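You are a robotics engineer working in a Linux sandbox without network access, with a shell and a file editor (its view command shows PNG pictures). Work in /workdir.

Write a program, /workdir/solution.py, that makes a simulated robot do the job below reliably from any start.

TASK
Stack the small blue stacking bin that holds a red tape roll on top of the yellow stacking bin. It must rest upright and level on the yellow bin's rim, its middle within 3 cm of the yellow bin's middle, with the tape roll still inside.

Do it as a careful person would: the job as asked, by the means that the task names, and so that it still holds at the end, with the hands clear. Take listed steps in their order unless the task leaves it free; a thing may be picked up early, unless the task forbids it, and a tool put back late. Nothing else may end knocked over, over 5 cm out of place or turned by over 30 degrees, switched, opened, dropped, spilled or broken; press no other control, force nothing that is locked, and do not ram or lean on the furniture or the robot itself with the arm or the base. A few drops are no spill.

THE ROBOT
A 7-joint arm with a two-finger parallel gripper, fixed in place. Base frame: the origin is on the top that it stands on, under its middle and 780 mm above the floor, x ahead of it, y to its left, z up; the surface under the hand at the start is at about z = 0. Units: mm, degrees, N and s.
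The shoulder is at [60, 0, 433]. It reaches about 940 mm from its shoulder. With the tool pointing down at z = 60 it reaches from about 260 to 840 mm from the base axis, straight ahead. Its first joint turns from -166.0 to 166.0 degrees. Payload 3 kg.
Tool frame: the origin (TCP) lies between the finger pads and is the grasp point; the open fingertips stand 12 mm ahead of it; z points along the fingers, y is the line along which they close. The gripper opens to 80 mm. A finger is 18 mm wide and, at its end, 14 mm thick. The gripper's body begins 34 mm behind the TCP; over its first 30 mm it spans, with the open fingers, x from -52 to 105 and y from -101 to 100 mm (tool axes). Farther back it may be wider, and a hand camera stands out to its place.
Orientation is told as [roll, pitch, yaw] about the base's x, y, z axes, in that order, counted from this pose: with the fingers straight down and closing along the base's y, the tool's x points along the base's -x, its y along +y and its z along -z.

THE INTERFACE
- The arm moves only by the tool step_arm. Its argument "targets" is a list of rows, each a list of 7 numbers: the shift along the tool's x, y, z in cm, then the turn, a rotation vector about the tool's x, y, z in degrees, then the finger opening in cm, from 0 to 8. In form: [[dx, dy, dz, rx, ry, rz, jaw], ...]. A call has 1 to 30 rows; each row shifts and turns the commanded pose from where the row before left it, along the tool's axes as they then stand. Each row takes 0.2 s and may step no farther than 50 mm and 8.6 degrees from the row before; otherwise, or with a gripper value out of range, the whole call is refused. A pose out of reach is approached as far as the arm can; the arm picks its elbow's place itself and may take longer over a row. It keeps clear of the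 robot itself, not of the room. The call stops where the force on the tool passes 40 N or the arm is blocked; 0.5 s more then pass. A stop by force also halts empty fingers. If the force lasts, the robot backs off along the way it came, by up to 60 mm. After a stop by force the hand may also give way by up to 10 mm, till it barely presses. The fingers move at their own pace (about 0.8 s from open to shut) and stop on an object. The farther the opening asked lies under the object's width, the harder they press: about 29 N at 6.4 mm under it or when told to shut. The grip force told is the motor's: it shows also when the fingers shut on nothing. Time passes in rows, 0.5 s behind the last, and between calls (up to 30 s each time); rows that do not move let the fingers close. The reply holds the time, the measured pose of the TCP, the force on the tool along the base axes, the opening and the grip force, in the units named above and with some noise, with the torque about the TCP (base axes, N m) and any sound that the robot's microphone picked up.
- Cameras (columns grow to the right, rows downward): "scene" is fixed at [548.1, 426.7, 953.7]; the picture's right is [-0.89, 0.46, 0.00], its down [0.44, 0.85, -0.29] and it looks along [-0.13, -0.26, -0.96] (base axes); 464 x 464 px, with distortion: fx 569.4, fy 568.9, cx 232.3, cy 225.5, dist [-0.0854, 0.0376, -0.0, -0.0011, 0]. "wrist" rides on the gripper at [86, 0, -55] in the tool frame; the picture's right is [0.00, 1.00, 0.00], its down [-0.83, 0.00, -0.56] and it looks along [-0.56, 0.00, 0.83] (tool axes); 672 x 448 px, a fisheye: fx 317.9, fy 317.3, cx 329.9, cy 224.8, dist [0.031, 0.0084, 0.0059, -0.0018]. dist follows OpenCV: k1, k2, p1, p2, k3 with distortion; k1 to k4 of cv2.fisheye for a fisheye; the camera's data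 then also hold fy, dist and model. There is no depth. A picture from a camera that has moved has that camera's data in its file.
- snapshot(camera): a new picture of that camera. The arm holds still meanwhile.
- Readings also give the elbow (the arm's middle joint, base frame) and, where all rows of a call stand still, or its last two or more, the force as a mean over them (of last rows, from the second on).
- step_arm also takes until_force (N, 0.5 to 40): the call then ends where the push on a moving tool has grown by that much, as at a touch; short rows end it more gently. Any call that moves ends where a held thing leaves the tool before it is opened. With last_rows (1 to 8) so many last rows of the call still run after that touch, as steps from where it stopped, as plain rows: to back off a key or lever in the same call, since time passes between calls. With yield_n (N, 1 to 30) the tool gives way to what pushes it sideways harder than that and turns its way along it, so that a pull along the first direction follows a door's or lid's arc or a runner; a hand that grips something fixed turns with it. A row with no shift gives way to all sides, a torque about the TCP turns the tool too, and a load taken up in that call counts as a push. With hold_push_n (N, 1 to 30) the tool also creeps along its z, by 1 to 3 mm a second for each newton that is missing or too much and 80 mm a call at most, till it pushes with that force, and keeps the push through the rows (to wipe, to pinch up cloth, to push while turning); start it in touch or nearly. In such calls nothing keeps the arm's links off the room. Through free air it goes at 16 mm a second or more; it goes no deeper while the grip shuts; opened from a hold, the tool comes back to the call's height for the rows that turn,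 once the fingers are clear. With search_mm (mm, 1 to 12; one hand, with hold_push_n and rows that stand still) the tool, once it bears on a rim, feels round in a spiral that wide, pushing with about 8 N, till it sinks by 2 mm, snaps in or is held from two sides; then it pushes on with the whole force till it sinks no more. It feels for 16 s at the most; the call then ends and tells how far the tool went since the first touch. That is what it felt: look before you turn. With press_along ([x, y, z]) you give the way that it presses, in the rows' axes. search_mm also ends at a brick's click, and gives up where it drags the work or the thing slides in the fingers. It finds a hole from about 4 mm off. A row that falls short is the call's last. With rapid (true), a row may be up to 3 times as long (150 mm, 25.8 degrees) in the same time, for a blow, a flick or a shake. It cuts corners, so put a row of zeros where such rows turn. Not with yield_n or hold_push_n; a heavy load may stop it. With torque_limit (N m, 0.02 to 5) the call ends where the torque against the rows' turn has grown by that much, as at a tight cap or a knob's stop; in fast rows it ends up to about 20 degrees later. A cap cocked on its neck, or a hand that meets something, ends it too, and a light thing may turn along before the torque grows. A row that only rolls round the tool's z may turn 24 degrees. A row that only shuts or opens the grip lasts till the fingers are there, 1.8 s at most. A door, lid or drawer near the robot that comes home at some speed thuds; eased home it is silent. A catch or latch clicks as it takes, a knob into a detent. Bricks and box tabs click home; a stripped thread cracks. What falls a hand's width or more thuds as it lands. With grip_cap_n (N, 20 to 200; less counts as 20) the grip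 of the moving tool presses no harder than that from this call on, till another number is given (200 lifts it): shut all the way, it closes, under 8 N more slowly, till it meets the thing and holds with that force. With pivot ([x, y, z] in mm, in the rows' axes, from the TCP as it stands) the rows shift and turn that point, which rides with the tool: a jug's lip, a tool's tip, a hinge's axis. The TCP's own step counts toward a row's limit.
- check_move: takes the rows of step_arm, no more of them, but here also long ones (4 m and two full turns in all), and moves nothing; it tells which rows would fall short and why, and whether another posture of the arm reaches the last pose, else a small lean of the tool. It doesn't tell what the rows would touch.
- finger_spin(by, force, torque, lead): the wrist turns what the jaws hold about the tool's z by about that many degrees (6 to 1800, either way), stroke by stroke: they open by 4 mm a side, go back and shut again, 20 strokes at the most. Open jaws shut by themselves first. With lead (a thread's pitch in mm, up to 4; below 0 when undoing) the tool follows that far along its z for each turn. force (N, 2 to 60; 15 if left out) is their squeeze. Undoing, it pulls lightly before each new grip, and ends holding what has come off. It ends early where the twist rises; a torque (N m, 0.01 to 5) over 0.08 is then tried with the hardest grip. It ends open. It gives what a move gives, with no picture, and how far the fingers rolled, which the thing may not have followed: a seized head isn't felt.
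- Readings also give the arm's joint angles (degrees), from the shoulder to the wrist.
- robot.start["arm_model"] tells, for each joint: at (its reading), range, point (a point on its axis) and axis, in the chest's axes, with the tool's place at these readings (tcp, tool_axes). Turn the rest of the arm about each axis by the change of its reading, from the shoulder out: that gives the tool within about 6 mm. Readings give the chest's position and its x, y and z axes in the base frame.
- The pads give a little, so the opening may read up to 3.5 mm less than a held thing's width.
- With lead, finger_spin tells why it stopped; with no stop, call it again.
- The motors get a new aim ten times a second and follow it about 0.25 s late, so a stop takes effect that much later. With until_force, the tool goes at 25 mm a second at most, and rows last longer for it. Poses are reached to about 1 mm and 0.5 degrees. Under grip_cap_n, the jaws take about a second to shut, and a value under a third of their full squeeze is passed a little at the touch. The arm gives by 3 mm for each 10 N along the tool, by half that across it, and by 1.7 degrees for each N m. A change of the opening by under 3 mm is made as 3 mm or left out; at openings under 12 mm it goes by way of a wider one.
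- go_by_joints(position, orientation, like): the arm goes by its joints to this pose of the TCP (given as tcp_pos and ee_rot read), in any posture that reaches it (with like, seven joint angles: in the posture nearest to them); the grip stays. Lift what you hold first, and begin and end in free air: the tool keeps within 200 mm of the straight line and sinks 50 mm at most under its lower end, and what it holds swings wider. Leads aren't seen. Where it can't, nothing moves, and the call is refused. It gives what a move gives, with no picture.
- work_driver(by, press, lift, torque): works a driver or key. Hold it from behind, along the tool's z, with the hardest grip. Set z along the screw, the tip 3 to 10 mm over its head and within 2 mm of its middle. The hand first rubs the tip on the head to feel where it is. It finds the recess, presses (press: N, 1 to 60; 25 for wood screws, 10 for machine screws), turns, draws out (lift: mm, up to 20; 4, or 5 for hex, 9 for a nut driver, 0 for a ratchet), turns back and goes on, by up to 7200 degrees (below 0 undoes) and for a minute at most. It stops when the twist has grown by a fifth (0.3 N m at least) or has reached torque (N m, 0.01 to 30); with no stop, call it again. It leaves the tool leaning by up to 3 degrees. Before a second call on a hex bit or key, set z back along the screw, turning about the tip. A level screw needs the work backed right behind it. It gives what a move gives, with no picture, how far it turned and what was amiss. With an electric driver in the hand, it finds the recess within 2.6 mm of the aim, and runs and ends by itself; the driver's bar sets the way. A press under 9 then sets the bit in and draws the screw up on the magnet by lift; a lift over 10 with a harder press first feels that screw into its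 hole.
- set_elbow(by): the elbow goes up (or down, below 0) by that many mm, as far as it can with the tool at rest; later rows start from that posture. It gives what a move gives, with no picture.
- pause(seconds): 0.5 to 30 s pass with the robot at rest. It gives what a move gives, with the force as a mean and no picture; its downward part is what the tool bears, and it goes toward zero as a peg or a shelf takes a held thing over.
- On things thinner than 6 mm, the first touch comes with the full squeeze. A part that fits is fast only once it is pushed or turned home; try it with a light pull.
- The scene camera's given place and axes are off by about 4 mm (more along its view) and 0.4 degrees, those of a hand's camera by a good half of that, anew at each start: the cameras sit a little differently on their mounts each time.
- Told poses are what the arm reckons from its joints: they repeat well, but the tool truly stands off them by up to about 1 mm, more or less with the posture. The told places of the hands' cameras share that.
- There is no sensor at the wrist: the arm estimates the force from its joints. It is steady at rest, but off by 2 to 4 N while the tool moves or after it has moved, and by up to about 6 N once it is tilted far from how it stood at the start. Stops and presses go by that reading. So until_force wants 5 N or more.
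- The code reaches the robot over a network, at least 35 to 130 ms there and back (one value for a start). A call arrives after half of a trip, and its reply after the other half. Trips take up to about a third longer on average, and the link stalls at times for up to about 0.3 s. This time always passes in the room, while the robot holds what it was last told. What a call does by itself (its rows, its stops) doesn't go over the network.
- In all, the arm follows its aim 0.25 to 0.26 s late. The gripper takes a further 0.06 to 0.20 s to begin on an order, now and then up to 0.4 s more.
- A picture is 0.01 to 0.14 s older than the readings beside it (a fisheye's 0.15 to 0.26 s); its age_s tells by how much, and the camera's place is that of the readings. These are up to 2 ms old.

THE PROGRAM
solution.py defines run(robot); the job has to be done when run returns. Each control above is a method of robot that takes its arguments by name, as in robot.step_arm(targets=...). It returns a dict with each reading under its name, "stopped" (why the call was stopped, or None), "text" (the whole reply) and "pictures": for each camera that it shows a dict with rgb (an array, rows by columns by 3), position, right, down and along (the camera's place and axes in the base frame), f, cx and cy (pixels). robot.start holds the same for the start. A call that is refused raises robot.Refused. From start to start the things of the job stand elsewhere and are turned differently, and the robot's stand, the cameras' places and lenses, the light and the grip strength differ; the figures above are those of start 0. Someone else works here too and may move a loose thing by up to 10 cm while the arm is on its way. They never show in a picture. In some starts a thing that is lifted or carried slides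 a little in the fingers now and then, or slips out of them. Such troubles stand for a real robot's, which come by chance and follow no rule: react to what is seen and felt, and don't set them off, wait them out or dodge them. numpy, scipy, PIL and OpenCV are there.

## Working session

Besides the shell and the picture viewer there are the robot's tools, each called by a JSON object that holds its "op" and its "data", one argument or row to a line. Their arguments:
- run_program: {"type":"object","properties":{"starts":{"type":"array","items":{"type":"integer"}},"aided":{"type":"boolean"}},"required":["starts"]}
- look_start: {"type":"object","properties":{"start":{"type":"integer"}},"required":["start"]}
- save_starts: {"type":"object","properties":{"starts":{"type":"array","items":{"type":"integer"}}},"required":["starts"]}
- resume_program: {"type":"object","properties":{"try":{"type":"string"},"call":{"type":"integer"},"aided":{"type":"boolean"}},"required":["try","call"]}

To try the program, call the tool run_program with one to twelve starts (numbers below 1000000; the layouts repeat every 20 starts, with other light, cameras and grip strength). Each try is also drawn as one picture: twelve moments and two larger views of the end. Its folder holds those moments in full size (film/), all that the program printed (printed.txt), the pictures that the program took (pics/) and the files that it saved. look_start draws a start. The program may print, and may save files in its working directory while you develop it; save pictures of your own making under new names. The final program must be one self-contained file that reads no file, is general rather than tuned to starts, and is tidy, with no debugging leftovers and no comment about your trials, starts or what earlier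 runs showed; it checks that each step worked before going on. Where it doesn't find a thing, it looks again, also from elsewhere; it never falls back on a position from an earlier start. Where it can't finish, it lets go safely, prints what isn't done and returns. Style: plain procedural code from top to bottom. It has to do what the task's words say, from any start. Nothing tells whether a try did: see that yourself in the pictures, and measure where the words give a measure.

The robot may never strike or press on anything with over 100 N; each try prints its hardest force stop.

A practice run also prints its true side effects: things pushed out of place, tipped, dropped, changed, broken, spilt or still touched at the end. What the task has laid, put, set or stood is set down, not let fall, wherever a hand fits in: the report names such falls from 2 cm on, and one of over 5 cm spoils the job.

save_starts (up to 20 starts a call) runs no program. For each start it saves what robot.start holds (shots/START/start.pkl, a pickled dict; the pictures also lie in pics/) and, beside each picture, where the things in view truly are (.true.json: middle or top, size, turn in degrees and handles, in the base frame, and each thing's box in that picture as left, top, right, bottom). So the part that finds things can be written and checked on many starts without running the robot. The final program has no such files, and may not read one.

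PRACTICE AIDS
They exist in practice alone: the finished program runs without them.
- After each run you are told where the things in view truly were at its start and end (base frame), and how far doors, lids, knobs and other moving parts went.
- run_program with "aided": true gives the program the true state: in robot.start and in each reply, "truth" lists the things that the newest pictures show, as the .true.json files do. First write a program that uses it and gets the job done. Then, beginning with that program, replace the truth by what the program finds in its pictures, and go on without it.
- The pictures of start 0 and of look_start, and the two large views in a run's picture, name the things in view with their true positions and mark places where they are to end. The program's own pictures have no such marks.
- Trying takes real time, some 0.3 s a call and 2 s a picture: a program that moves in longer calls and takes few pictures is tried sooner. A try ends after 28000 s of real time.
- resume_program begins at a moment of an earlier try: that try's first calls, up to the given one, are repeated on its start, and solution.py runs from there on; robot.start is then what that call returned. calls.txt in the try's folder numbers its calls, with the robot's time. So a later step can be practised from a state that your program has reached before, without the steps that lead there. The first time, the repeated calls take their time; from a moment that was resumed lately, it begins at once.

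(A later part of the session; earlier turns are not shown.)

View /workdir/pics/m_scene0.png

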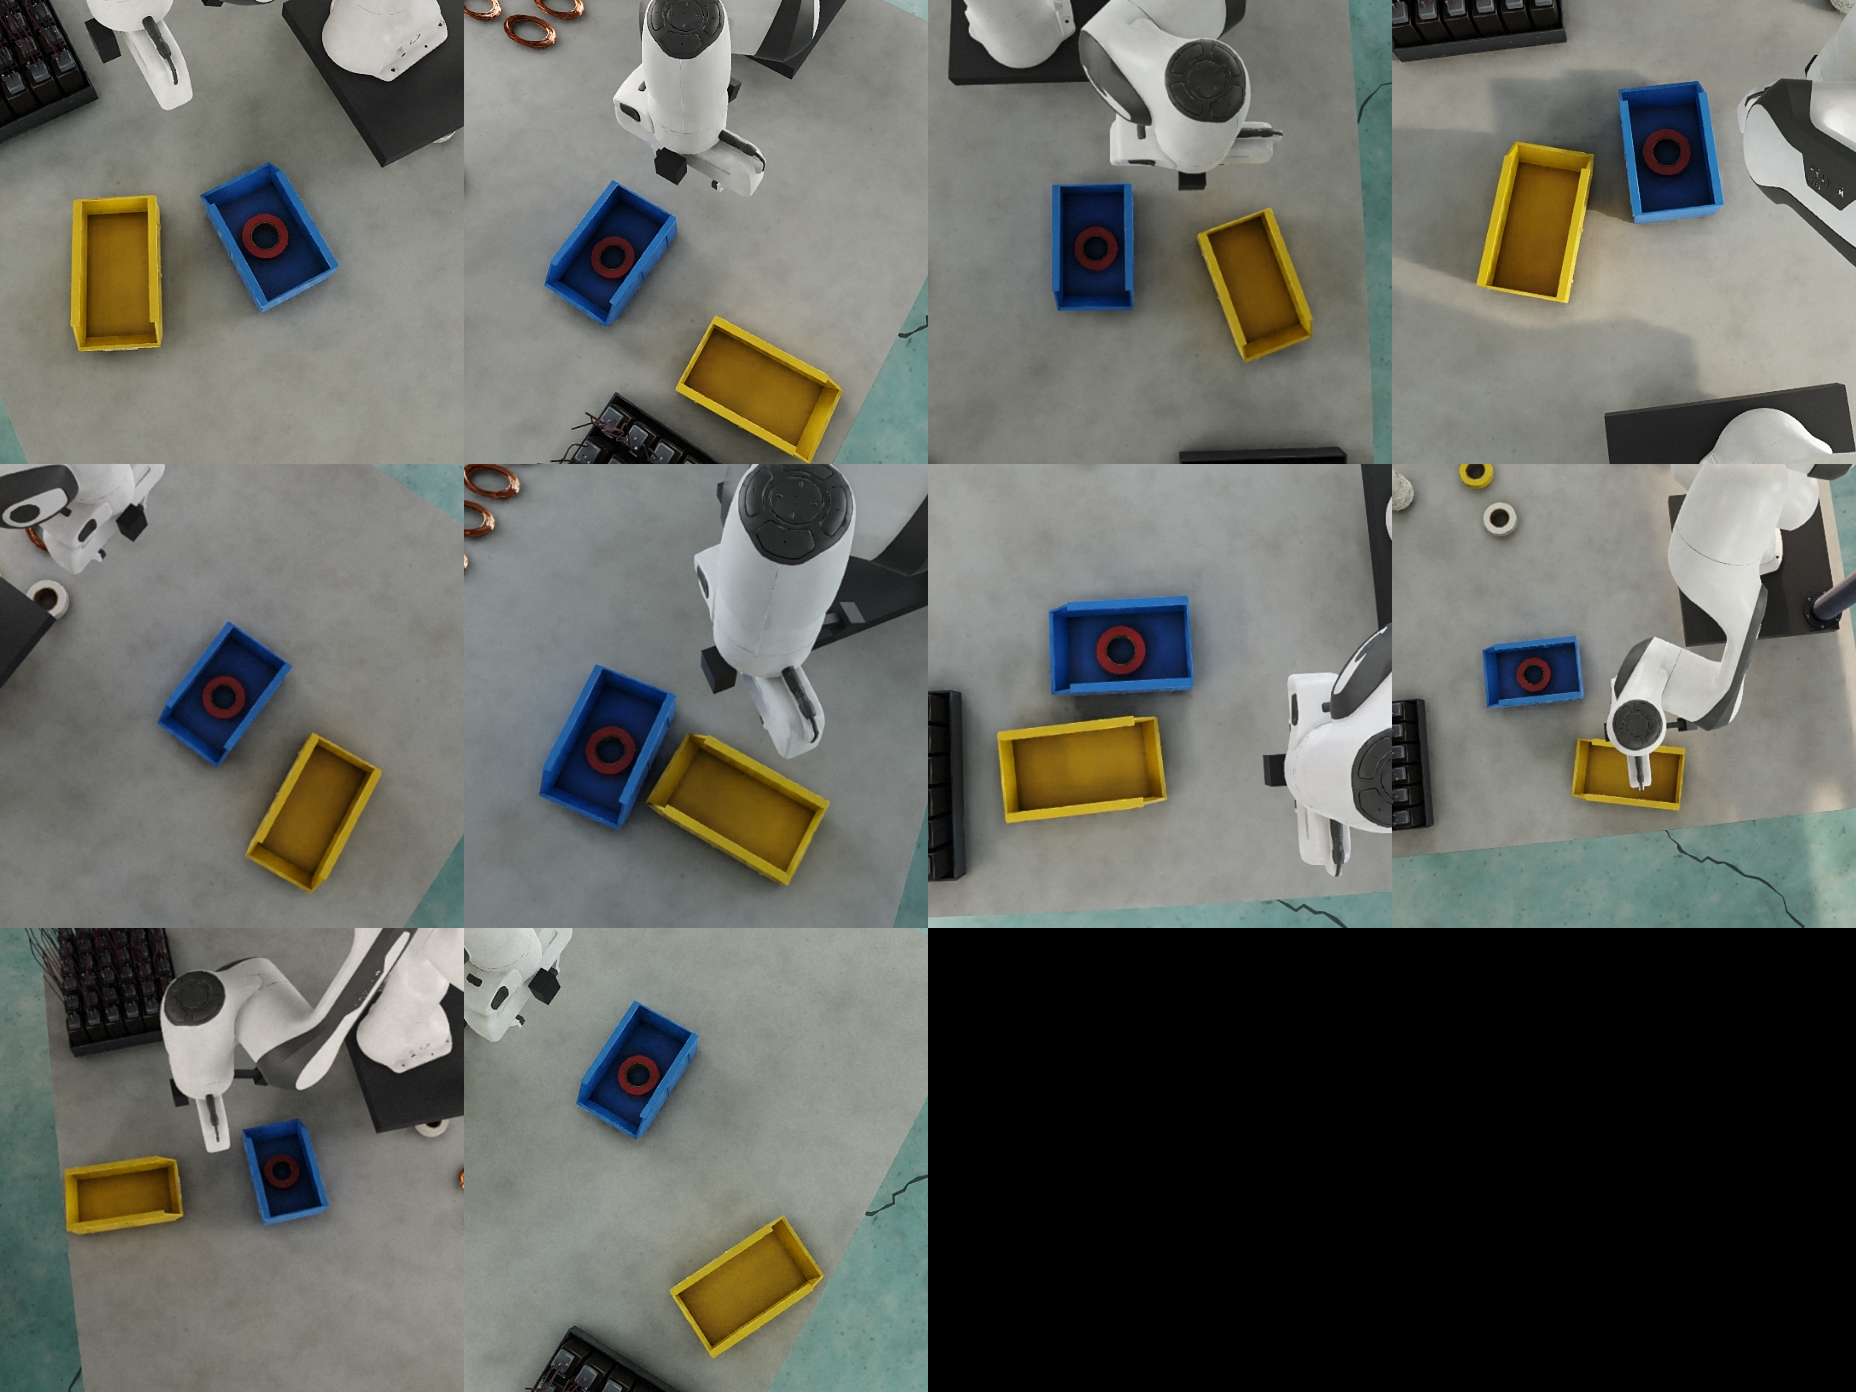

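View /workdir/pics/m_scene1.png

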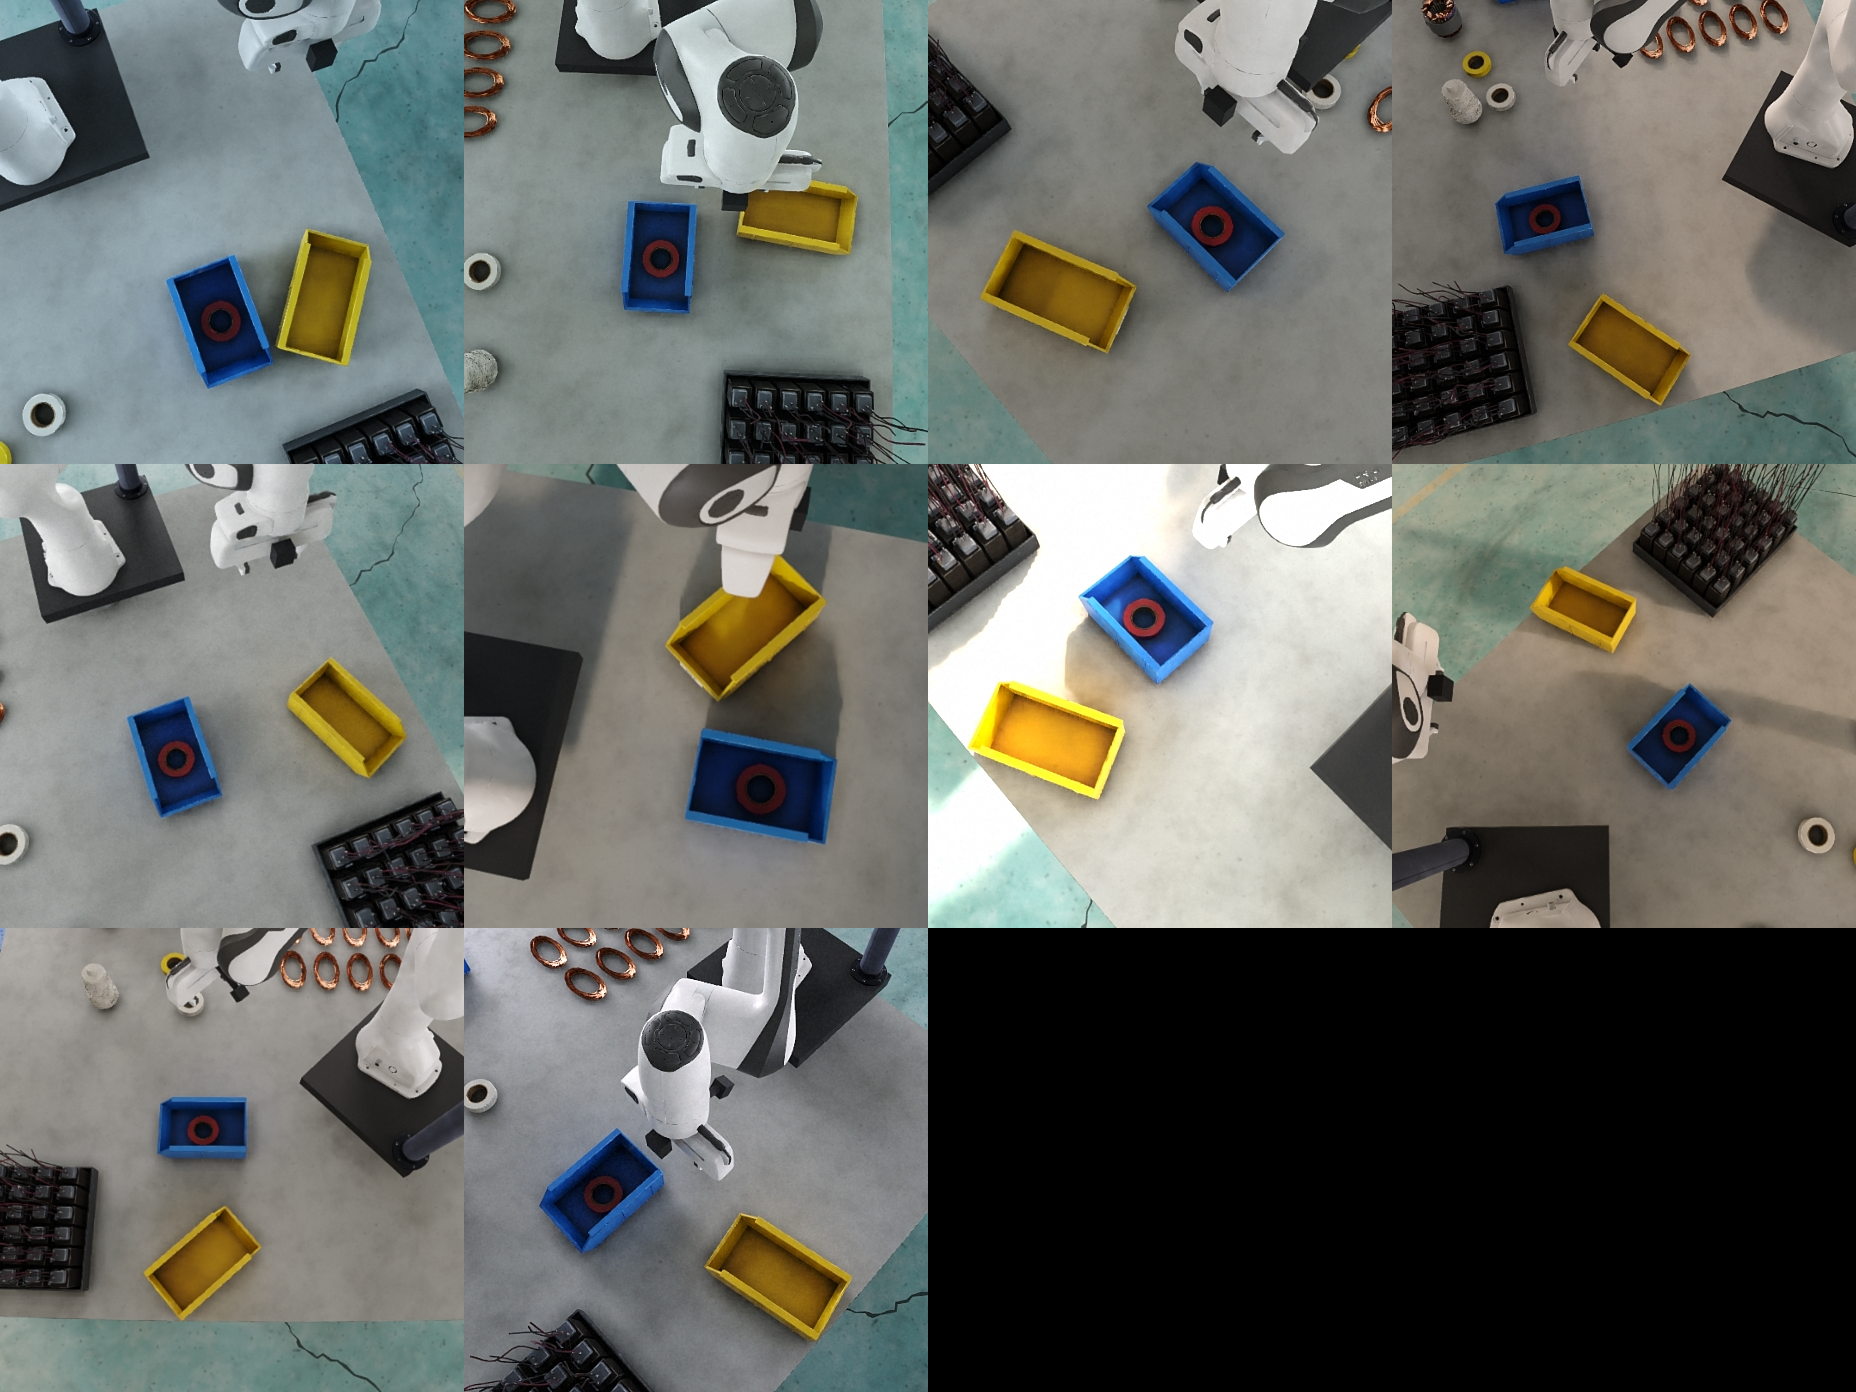

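View /workdir/pics/m_wrist0.png

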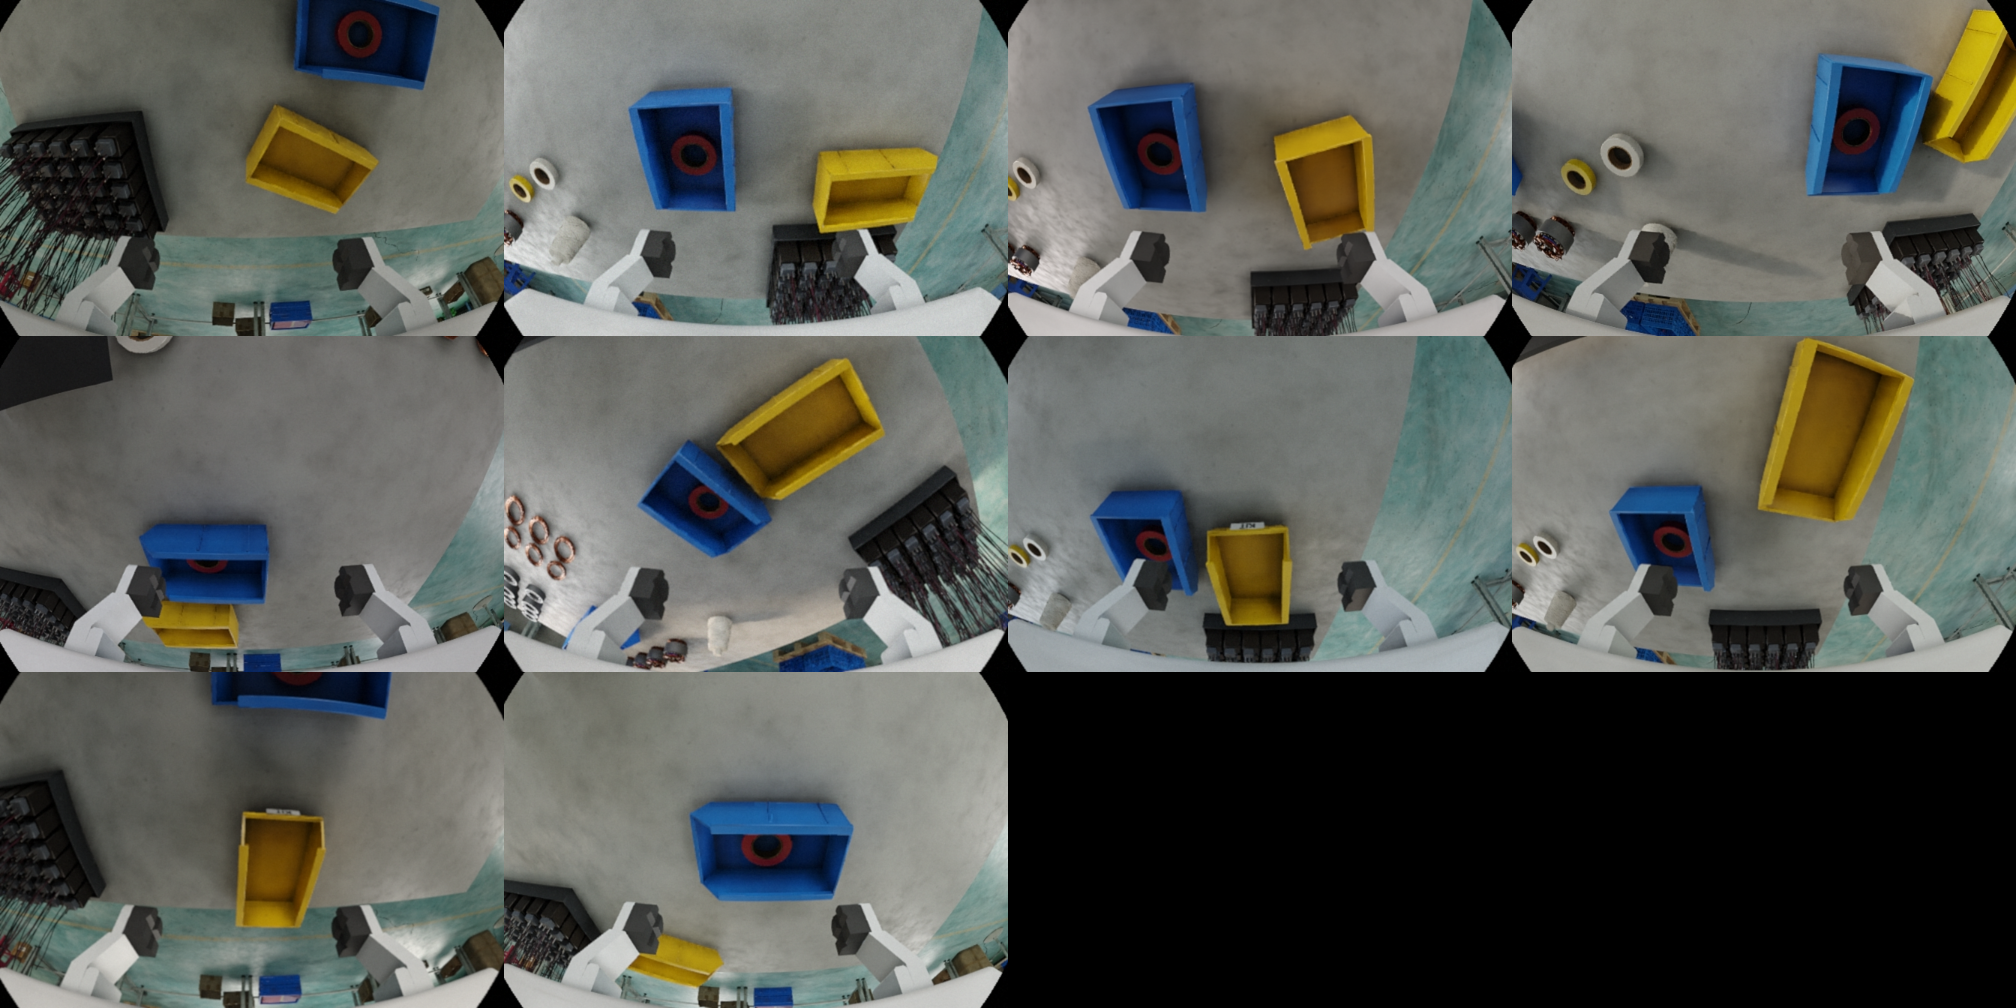

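View /workdir/pics/m_wrist1.png

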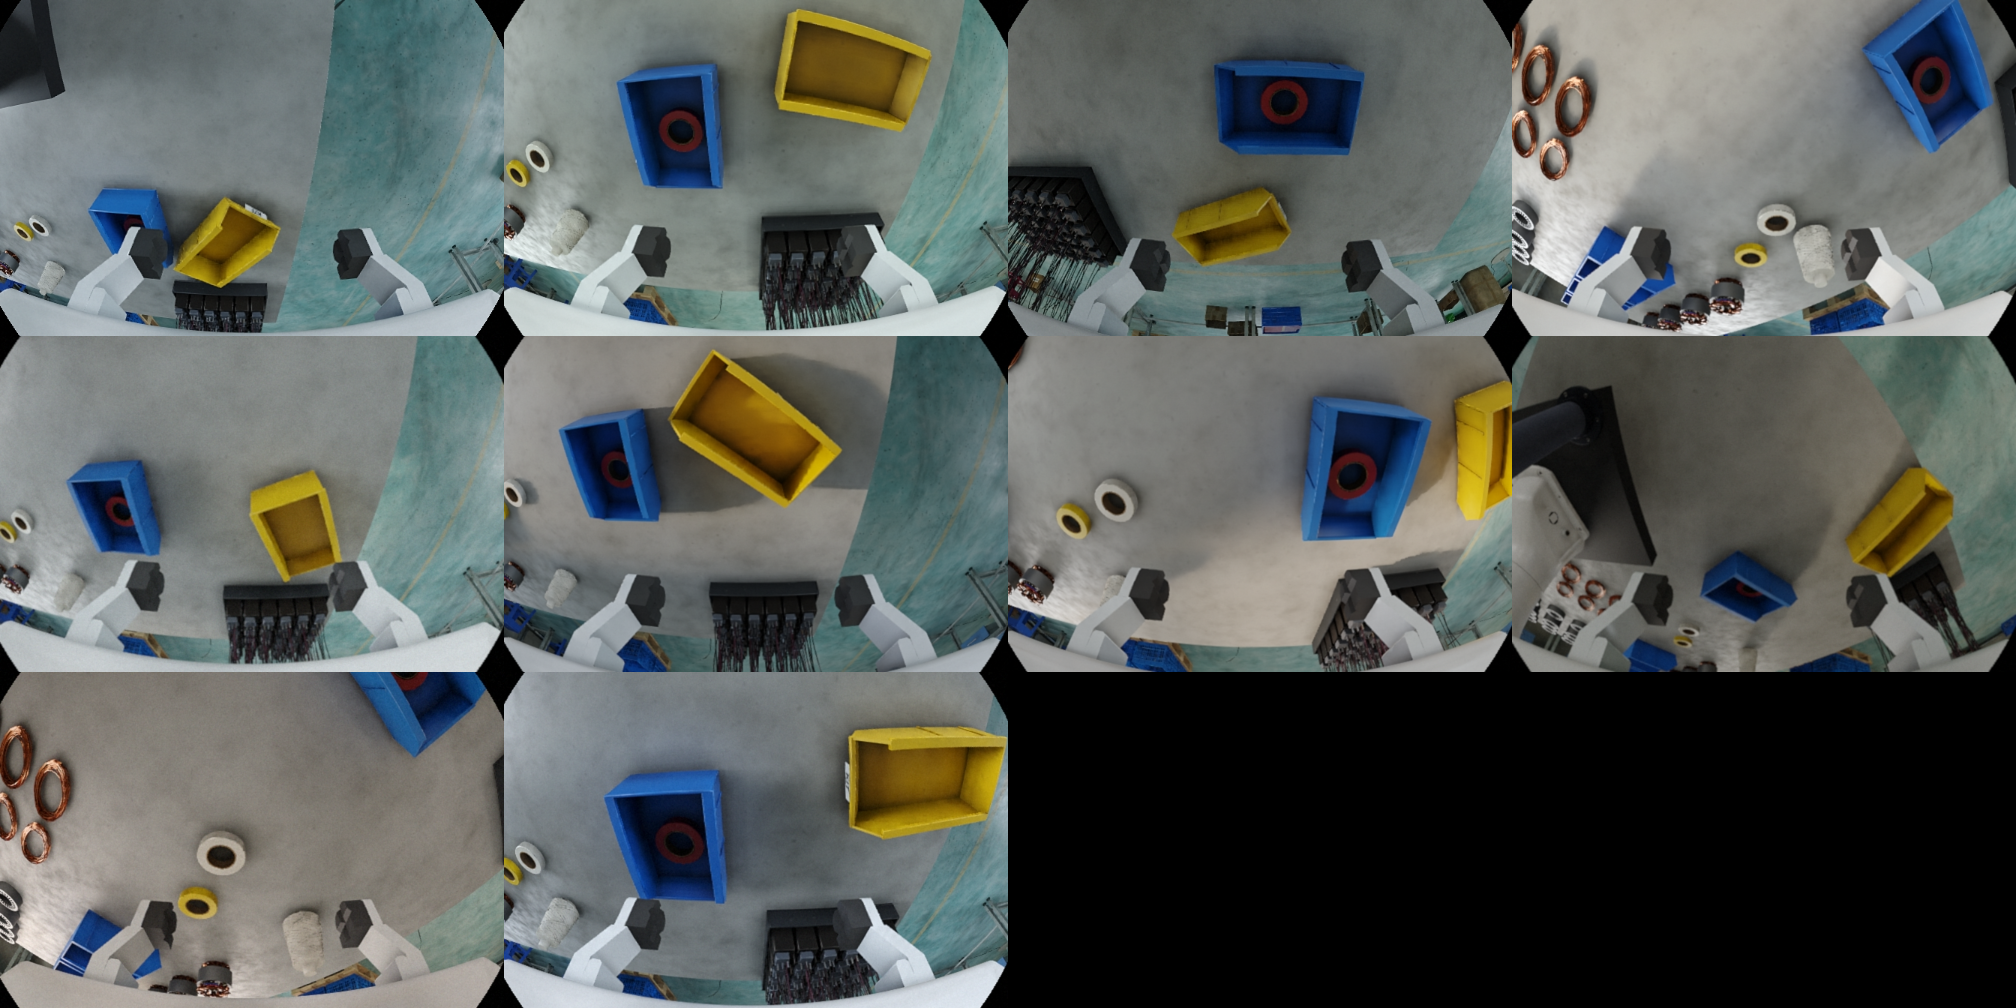

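```bash
cd /workdir; cat > motion.py <<'E'
import numpy as np, pickle
from scipy.spatial.transform import Rotation as Rot
DOWN=np.diag([-1.,1.,-1.])
def rot_of(rpy): return Rot.from_euler('xyz',rpy,degrees=True).as_matrix()@DOWN
def rows_to(p0,R0,p1,R1,jaw,step=40,turn=8):
    w=Rot.from_matrix(R0.T@R1).as_rotvec()
    n=max(1,int(np.ceil(max(np.linalg.norm(p1-p0)/step,np.degrees(np.linalg.norm(w))/turn))))
    rows=[]
    for i in range(n):
        R=R0@Rot.from_rotvec(w*i/n).as_matrix()
        rows.append([*(R.T@(p1-p0)/n/10),*np.degrees(w/n),jaw/10])
    return [[float(x) for x in r] for r in rows]
def move(robot,st,p,rpy,jaw,step=40,turn=8,**kw):
    rows=rows_to(np.array(st['tcp_pos']),rot_of(st['ee_rot']),np.array(p,float),rot_of(rpy),jaw,step,turn)
    for i in range(0,len(rows),30):
        st=robot.step_arm(targets=rows[i:i+30],**kw)
        if st['stopped']: print('STOP',st['stopped']); break
    return st
E
cat motion.py > solution.py; cat >> solution.py <<'E'
def run(robot):
    st=robot.start
    print(st['truth'])
    T={t['name']:t for t in st['truth']} if isinstance(st['truth'],list) else None
    shots=[]
    b=np.array([445,120.]); y=np.array([518,406.])
    print(robot.check_move(targets=[[0,0,1,0,0,0,8]]))
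    def view(c,az,dist,z,pitch=0):
        nonlocal st
        d=np.array([np.cos(np.radians(az)),np.sin(np.radians(az))])
        p=[*(c-d*dist),z]
        R=Rot.from_euler('z',az,degrees=True)*Rot.from_euler('y',pitch,degrees=True)
        st=move(robot,st,[*st['tcp_pos'][:2],max(z,170)],st['ee_rot'],80)
        st=move(robot,st,[*p[:2],max(z,170)],R.as_euler('xyz',degrees=True),80)
        st=move(robot,st,p,R.as_euler('xyz',degrees=True),80)
        print(p,az,pitch,st['tcp_pos'],st['ee_rot'],st['joint angles'],list(st['pictures']))
        s=robot.snapshot(camera='wrist')
        shots.append(s)
    view(b,0,0,130)
    print(st['text'])
    view(b,0,-60,170,25)
    view(b,90,0,130)
    view(b,90,120,50)
    view(b,0,150,50)
    view(b,-90,0,130)
    view(b,-90,110,50)
    view(y,19,0,130)
    view(y,19,-60,170,25)
    view(y,109,0,130)
    view(y,19,160,50)
    view(y,-71,0,130)
    view(y,-71,120,50)
    pickle.dump(shots,open('explore.pkl','wb'))
E
```

```text
(no output)
```

{"op": "run_program", "data": {
  "starts": [2],
  "aided": true
}}

```text
start 2: the program ran to its end; ended at 61 s after 53 calls; force stops 0; side effects: none; picture: runs/002_start2/film.png
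truly, at the start (base frame, mm): parts bin middle [445.0, 120.0, 38.0], turned 90.0 degrees; kit bin middle [518.0, 406.0, 38.0], turned 109.0 degrees; tape roll middle [445.0, 120.0, 14.0], turned 90.0 degrees
truly, at the end (base frame, mm): parts bin middle [445.0, 120.0, 38.0], turned 90.0 degrees; kit bin middle [518.0, 406.0, 38.0], turned 109.0 degrees; field coil middle [854.0, 530.0, 171.0], turned 92.0 degrees; field coil middle [855.0, 483.0, 172.0], turned 91.0 degrees; field coil middle [855.0, 436.0, 172.0], turned 91.0 degrees; field coil middle [855.0, 389.0, 171.0], turned 90.0 degrees; tape roll middle [445.0, 120.0, 14.0], turned 90.0 degrees; field coil middle [855.0, 342.0, 172.0], turned 89.0 degrees; field coil middle [854.0, 295.0, 172.0], turned 89.0 degrees
entre': [518.0, 406.0, 38.0], 'size': [136.0, 240.0, 75.0], 'yaw': 109.0, 'tilt': 0, 'foot_top_z': [0.0, 75.0]}, {'name': 'tape roll', 'centre': [445.0, 120.0, 14.0], 'size': [80.0, 76.0, 19.0], 'yaw': 90.0, 'tilt': 0, 'foot_top_z': [4.0, 23.0]}], 'pictures': {}}
[np.float64(445.0), np.float64(120.0), 130] 0 0 [445.1, 120.2, 130.9] [0.0, 0.0, 0.0] [19.3, 18.6, -1.3, 153.2, 2.9, 8.2, 15.2] []
time: 3.7
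tcp_pos: [445.1, 120.2, 130.9]
ee_rot: [0.0, 0.0, 0.0]
contact_force: [0.3, -0.6, 1.4]
torque: [0.18, 0.01, 0.21]
grip_width: 80.1
grasp_force: 0.1
joint angles: [19.3, 18.6, -1.3, 153.2, 2.9, 8.2, 15.2]
elbow: [228.9, 57.0, 706.0]
joints allow a turn about the tool's z of: [150.0, -280.0]
chest position: [0.1, 0.1, 433.0]
chest axes: [[1.0, 0.0, 0.0], [0.0, 1.0, 0.0], [0.0, 0.0, 1.0]]
[np.float64(505.0), np.float64(120.0), 170] 0 25 [505.5, 120.8, 169.1] [0.0, 24.9, 0.0] [14.1, 24.3, -0.6, 126.2, 7.2, 54.1, 7.9] []
[np.float64(445.0), np.float64(120.0), 130] 90 0 [445.4, 120.2, 130.5] [0.0, -0.1, 90.2] [7.1, 19.0, 6.9, 152.8, -14.6, 8.6, -62.1] []
[np.float64(445.0), np.float64(0.0), 50] 90 0 [445.1, -0.5, 50.3] [0.1, 0.0, 89.7] [-1.0, 34.5, -1.6, 150.0, -11.5, -4.5, -80.5] []
[np.float64(295.0), np.float64(120.0), 50] 0 0 [295.3, 119.8, 49.0] [-0.2, -0.4, 0.2] [104.4, 51.7, -44.0, 156.4, 116.5, 37.0, -48.6] []
[np.float64(445.0), np.float64(120.0), 130] -90 0 [443.9, 119.6, 129.3] [0.2, 0.2, -90.0] [95.0, 49.1, -62.9, 145.6, 83.1, 42.6, 52.6] []
[np.float64(445.0), np.float64(230.0), 50] -90 0 [446.4, 229.6, 50.1] [0.1, -0.2, -90.0] [94.2, 60.2, -49.8, 131.2, 89.3, 41.4, 64.5] []
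[np.float64(518.0), np.float64(406.0), 130] 19 0 [517.6, 407.1, 129.3] [0.4, -0.3, 18.6] [86.3, 53.6, -46.6, 107.7, 56.5, 44.8, -11.1] []
[np.float64(574.731114535959), np.float64(425.5340892674294), 170] 19 25 [574.4, 424.9, 169.6] [-0.2, 25.0, 18.9] [63.5, 65.1, -43.2, 67.0, 43.7, 88.6, 0.0] []
[np.float64(518.0), np.float64(406.0), 130] 109 0 [517.9, 405.8, 129.4] [0.2, 0.1, 108.6] [74.9, 46.0, -33.7, 109.0, 40.7, 37.8, -92.8] []
[np.float64(366.7170279041093), np.float64(353.90909528685495), 50] 19 0 [367.7, 353.1, 49.2] [0.0, 0.1, 19.0] [94.7, 49.0, -35.0, 128.9, 74.1, 26.9, -21.4] []
[np.float64(518.0), np.float64(406.0), 130] -71 0 [518.2, 405.5, 130.7] [0.0, -0.1, -70.8] [93.2, 61.0, -55.7, 106.7, 65.8, 52.2, 74.9] []
[np.float64(478.9318214651412), np.float64(519.462229071918), 50] -71 0 [478.8, 520.2, 50.5] [0.1, 0.2, -71.0] [91.5, 73.6, -48.8, 87.7, 67.2, 51.6, 89.0] []
```

```bash
cd /workdir; ls . runs/002_start2 runs/002_start2/pics; head -c 2500 runs/002_start2/printed.txt; python3 -c "
import cv2,glob,numpy as np
f=sorted(glob.glob('runs/002_start2/pics/*wrist.png'));print(f)
ims=[cv2.imread(x) for x in f][-13:]
ims+=[ims[0]*0]*5
cv2.imwrite('pics/e1.png',np.vstack([np.hstack(ims[0:3]),np.hstack(ims[3:6]),np.hstack(ims[6:9])]))
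cv2.imwrite('pics/e2.png',np.vstack([np.hstack(ims[9:11]),np.hstack(ims[11:13])]))
"
```

```text
.:
look.py
motion.py
pics
runs
shots
solution.py
start0

runs/002_start2:
calls.txt
explore.pkl
film
film.png
pics
printed.txt
solution.py

runs/002_start2/pics:
000_scene.json
000_scene.png
000_wrist.json
000_wrist.png
005_wrist.json
005_wrist.png
010_wrist.json
010_wrist.png
015_wrist.json
015_wrist.png
019_wrist.json
019_wrist.png
024_wrist.json
024_wrist.png
029_wrist.json
029_wrist.png
033_wrist.json
033_wrist.png
038_wrist.json
038_wrist.png
043_wrist.json
043_wrist.png
048_wrist.json
048_wrist.png
053_wrist.json
053_wrist.png
058_wrist.json
058_wrist.png
062_wrist.json
062_wrist.png
[{'name': 'parts bin', 'centre': [445.0, 120.0, 38.0], 'size': [141.0, 220.0, 75.0], 'yaw': 90.0, 'tilt': 0, 'foot_top_z': [0.0, 75.0]}, {'name': 'kit bin', 'centre': [518.0, 406.0, 38.0], 'size': [136.0, 240.0, 75.0], 'yaw': 109.0, 'tilt': 0, 'foot_top_z': [0.0, 75.0]}, {'name': 'tape roll', 'centre': [445.0, 120.0, 14.0], 'size': [80.0, 76.0, 19.0], 'yaw': 90.0, 'tilt': 0, 'foot_top_z': [4.0, 23.0]}]
{'stopped': None, 'text': 'every row is in reach', 'every row is in reach': '', 'truth': [{'name': 'parts bin', 'centre': [445.0, 120.0, 38.0], 'size': [141.0, 220.0, 75.0], 'yaw': 90.0, 'tilt': 0, 'foot_top_z': [0.0, 75.0]}, {'name': 'kit bin', 'centre': [518.0, 406.0, 38.0], 'size': [136.0, 240.0, 75.0], 'yaw': 109.0, 'tilt': 0, 'foot_top_z': [0.0, 75.0]}, {'name': 'tape roll', 'centre': [445.0, 120.0, 14.0], 'size': [80.0, 76.0, 19.0], 'yaw': 90.0, 'tilt': 0, 'foot_top_z': [4.0, 23.0]}], 'pictures': {}}
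[np.float64(445.0), np.float64(120.0), 130] 0 0 [445.1, 120.2, 130.9] [0.0, 0.0, 0.0] [19.3, 18.6, -1.3, 153.2, 2.9, 8.2, 15.2] []
time: 3.7
tcp_pos: [445.1, 120.2, 130.9]
ee_rot: [0.0, 0.0, 0.0]
contact_force: [0.3, -0.6, 1.4]
torque: [0.18, 0.01, 0.21]
grip_width: 80.1
grasp_force: 0.1
joint angles: [19.3, 18.6, -1.3, 153.2, 2.9, 8.2, 15.2]
elbow: [228.9, 57.0, 706.0]
joints allow a turn about the tool's z of: [150.0, -280.0]
chest position: [0.1, 0.1, 433.0]
chest axes: [[1.0, 0.0, 0.0], [0.0, 1.0, 0.0], [0.0, 0.0, 1.0]]
[np.float64(505.0), np.float64(120.0), 170] 0 25 [505.5, 120.8, 169.1] [0.0, 24.9, 0.0] [14.1, 24.3, -0.6, 126.2, 7.2, 54.1, 7.9] []
[np.float64(445.0), np.float64(120.0), 130] 90 0 [445.4, 120.2, 130.5] [0.0, -0.1, 90.2] [7.1, 19.0, 6.9, 152.8, -14.6, 8.6, -62.1] []
[np.float64(445.0), np.float64(0.0), 50] 90 0 [445.1, -0.5, 50.3] [0.1, 0.0, 89.7] [-1.0, 34.5, -1.6, 150.0, -11.5, -4.5, -80.5] []
[np.float64(295.0), np.float64(120.0), 50] 0 0 [295.3, 119.8, 49.0] [-0.2, -0.4, 0.2] [104.4, 51.7, -44.0, 156.4, 116.5, 37.0, -48.6] []
[np.float64(445.0), np.float64(120.0), 130] -90 0 [443.9, 119.6, 129.3] [0.2, 0.2, -90.0] [95.0, 49.1, -62.9, 145.6, 83.1, 42.6, 52.6] []
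[np.float64(445.0), np.float64(230.0), 50] -90 0 [446.4, 229.6, 50.1] [0.1, -0.2, -90.0] [94.2, 60.2, -49.8, 131.2, 89.3, 41.4, 64.5] []
[np.float64(518.0), np.float64(406.0), 130] 19 0 [517.6, 407.1, 129.3] [0.4, -0.3, 18.6] [86.3, 53.6, -46.6, 107.7, 56.5, 44.8, -11.1] []
[np.float64(574.731114535959), np.float64(425.5340892674294), 170] 19 25 [574.4, 424.9, 169.6] [-0.2, ['runs/002_start2/pics/000_wrist.png', 'runs/002_start2/pics/005_wrist.png', 'runs/002_start2/pics/010_wrist.png', 'runs/002_start2/pics/015_wrist.png', 'runs/002_start2/pics/019_wrist.png', 'runs/002_start2/pics/024_wrist.png', 'runs/002_start2/pics/029_wrist.png', 'runs/002_start2/pics/033_wrist.png', 'runs/002_start2/pics/038_wrist.png', 'runs/002_start2/pics/043_wrist.png', 'runs/002_start2/pics/048_wrist.png', 'runs/002_start2/pics/053_wrist.png', 'runs/002_start2/pics/058_wrist.png', 'runs/002_start2/pics/062_wrist.png']
```

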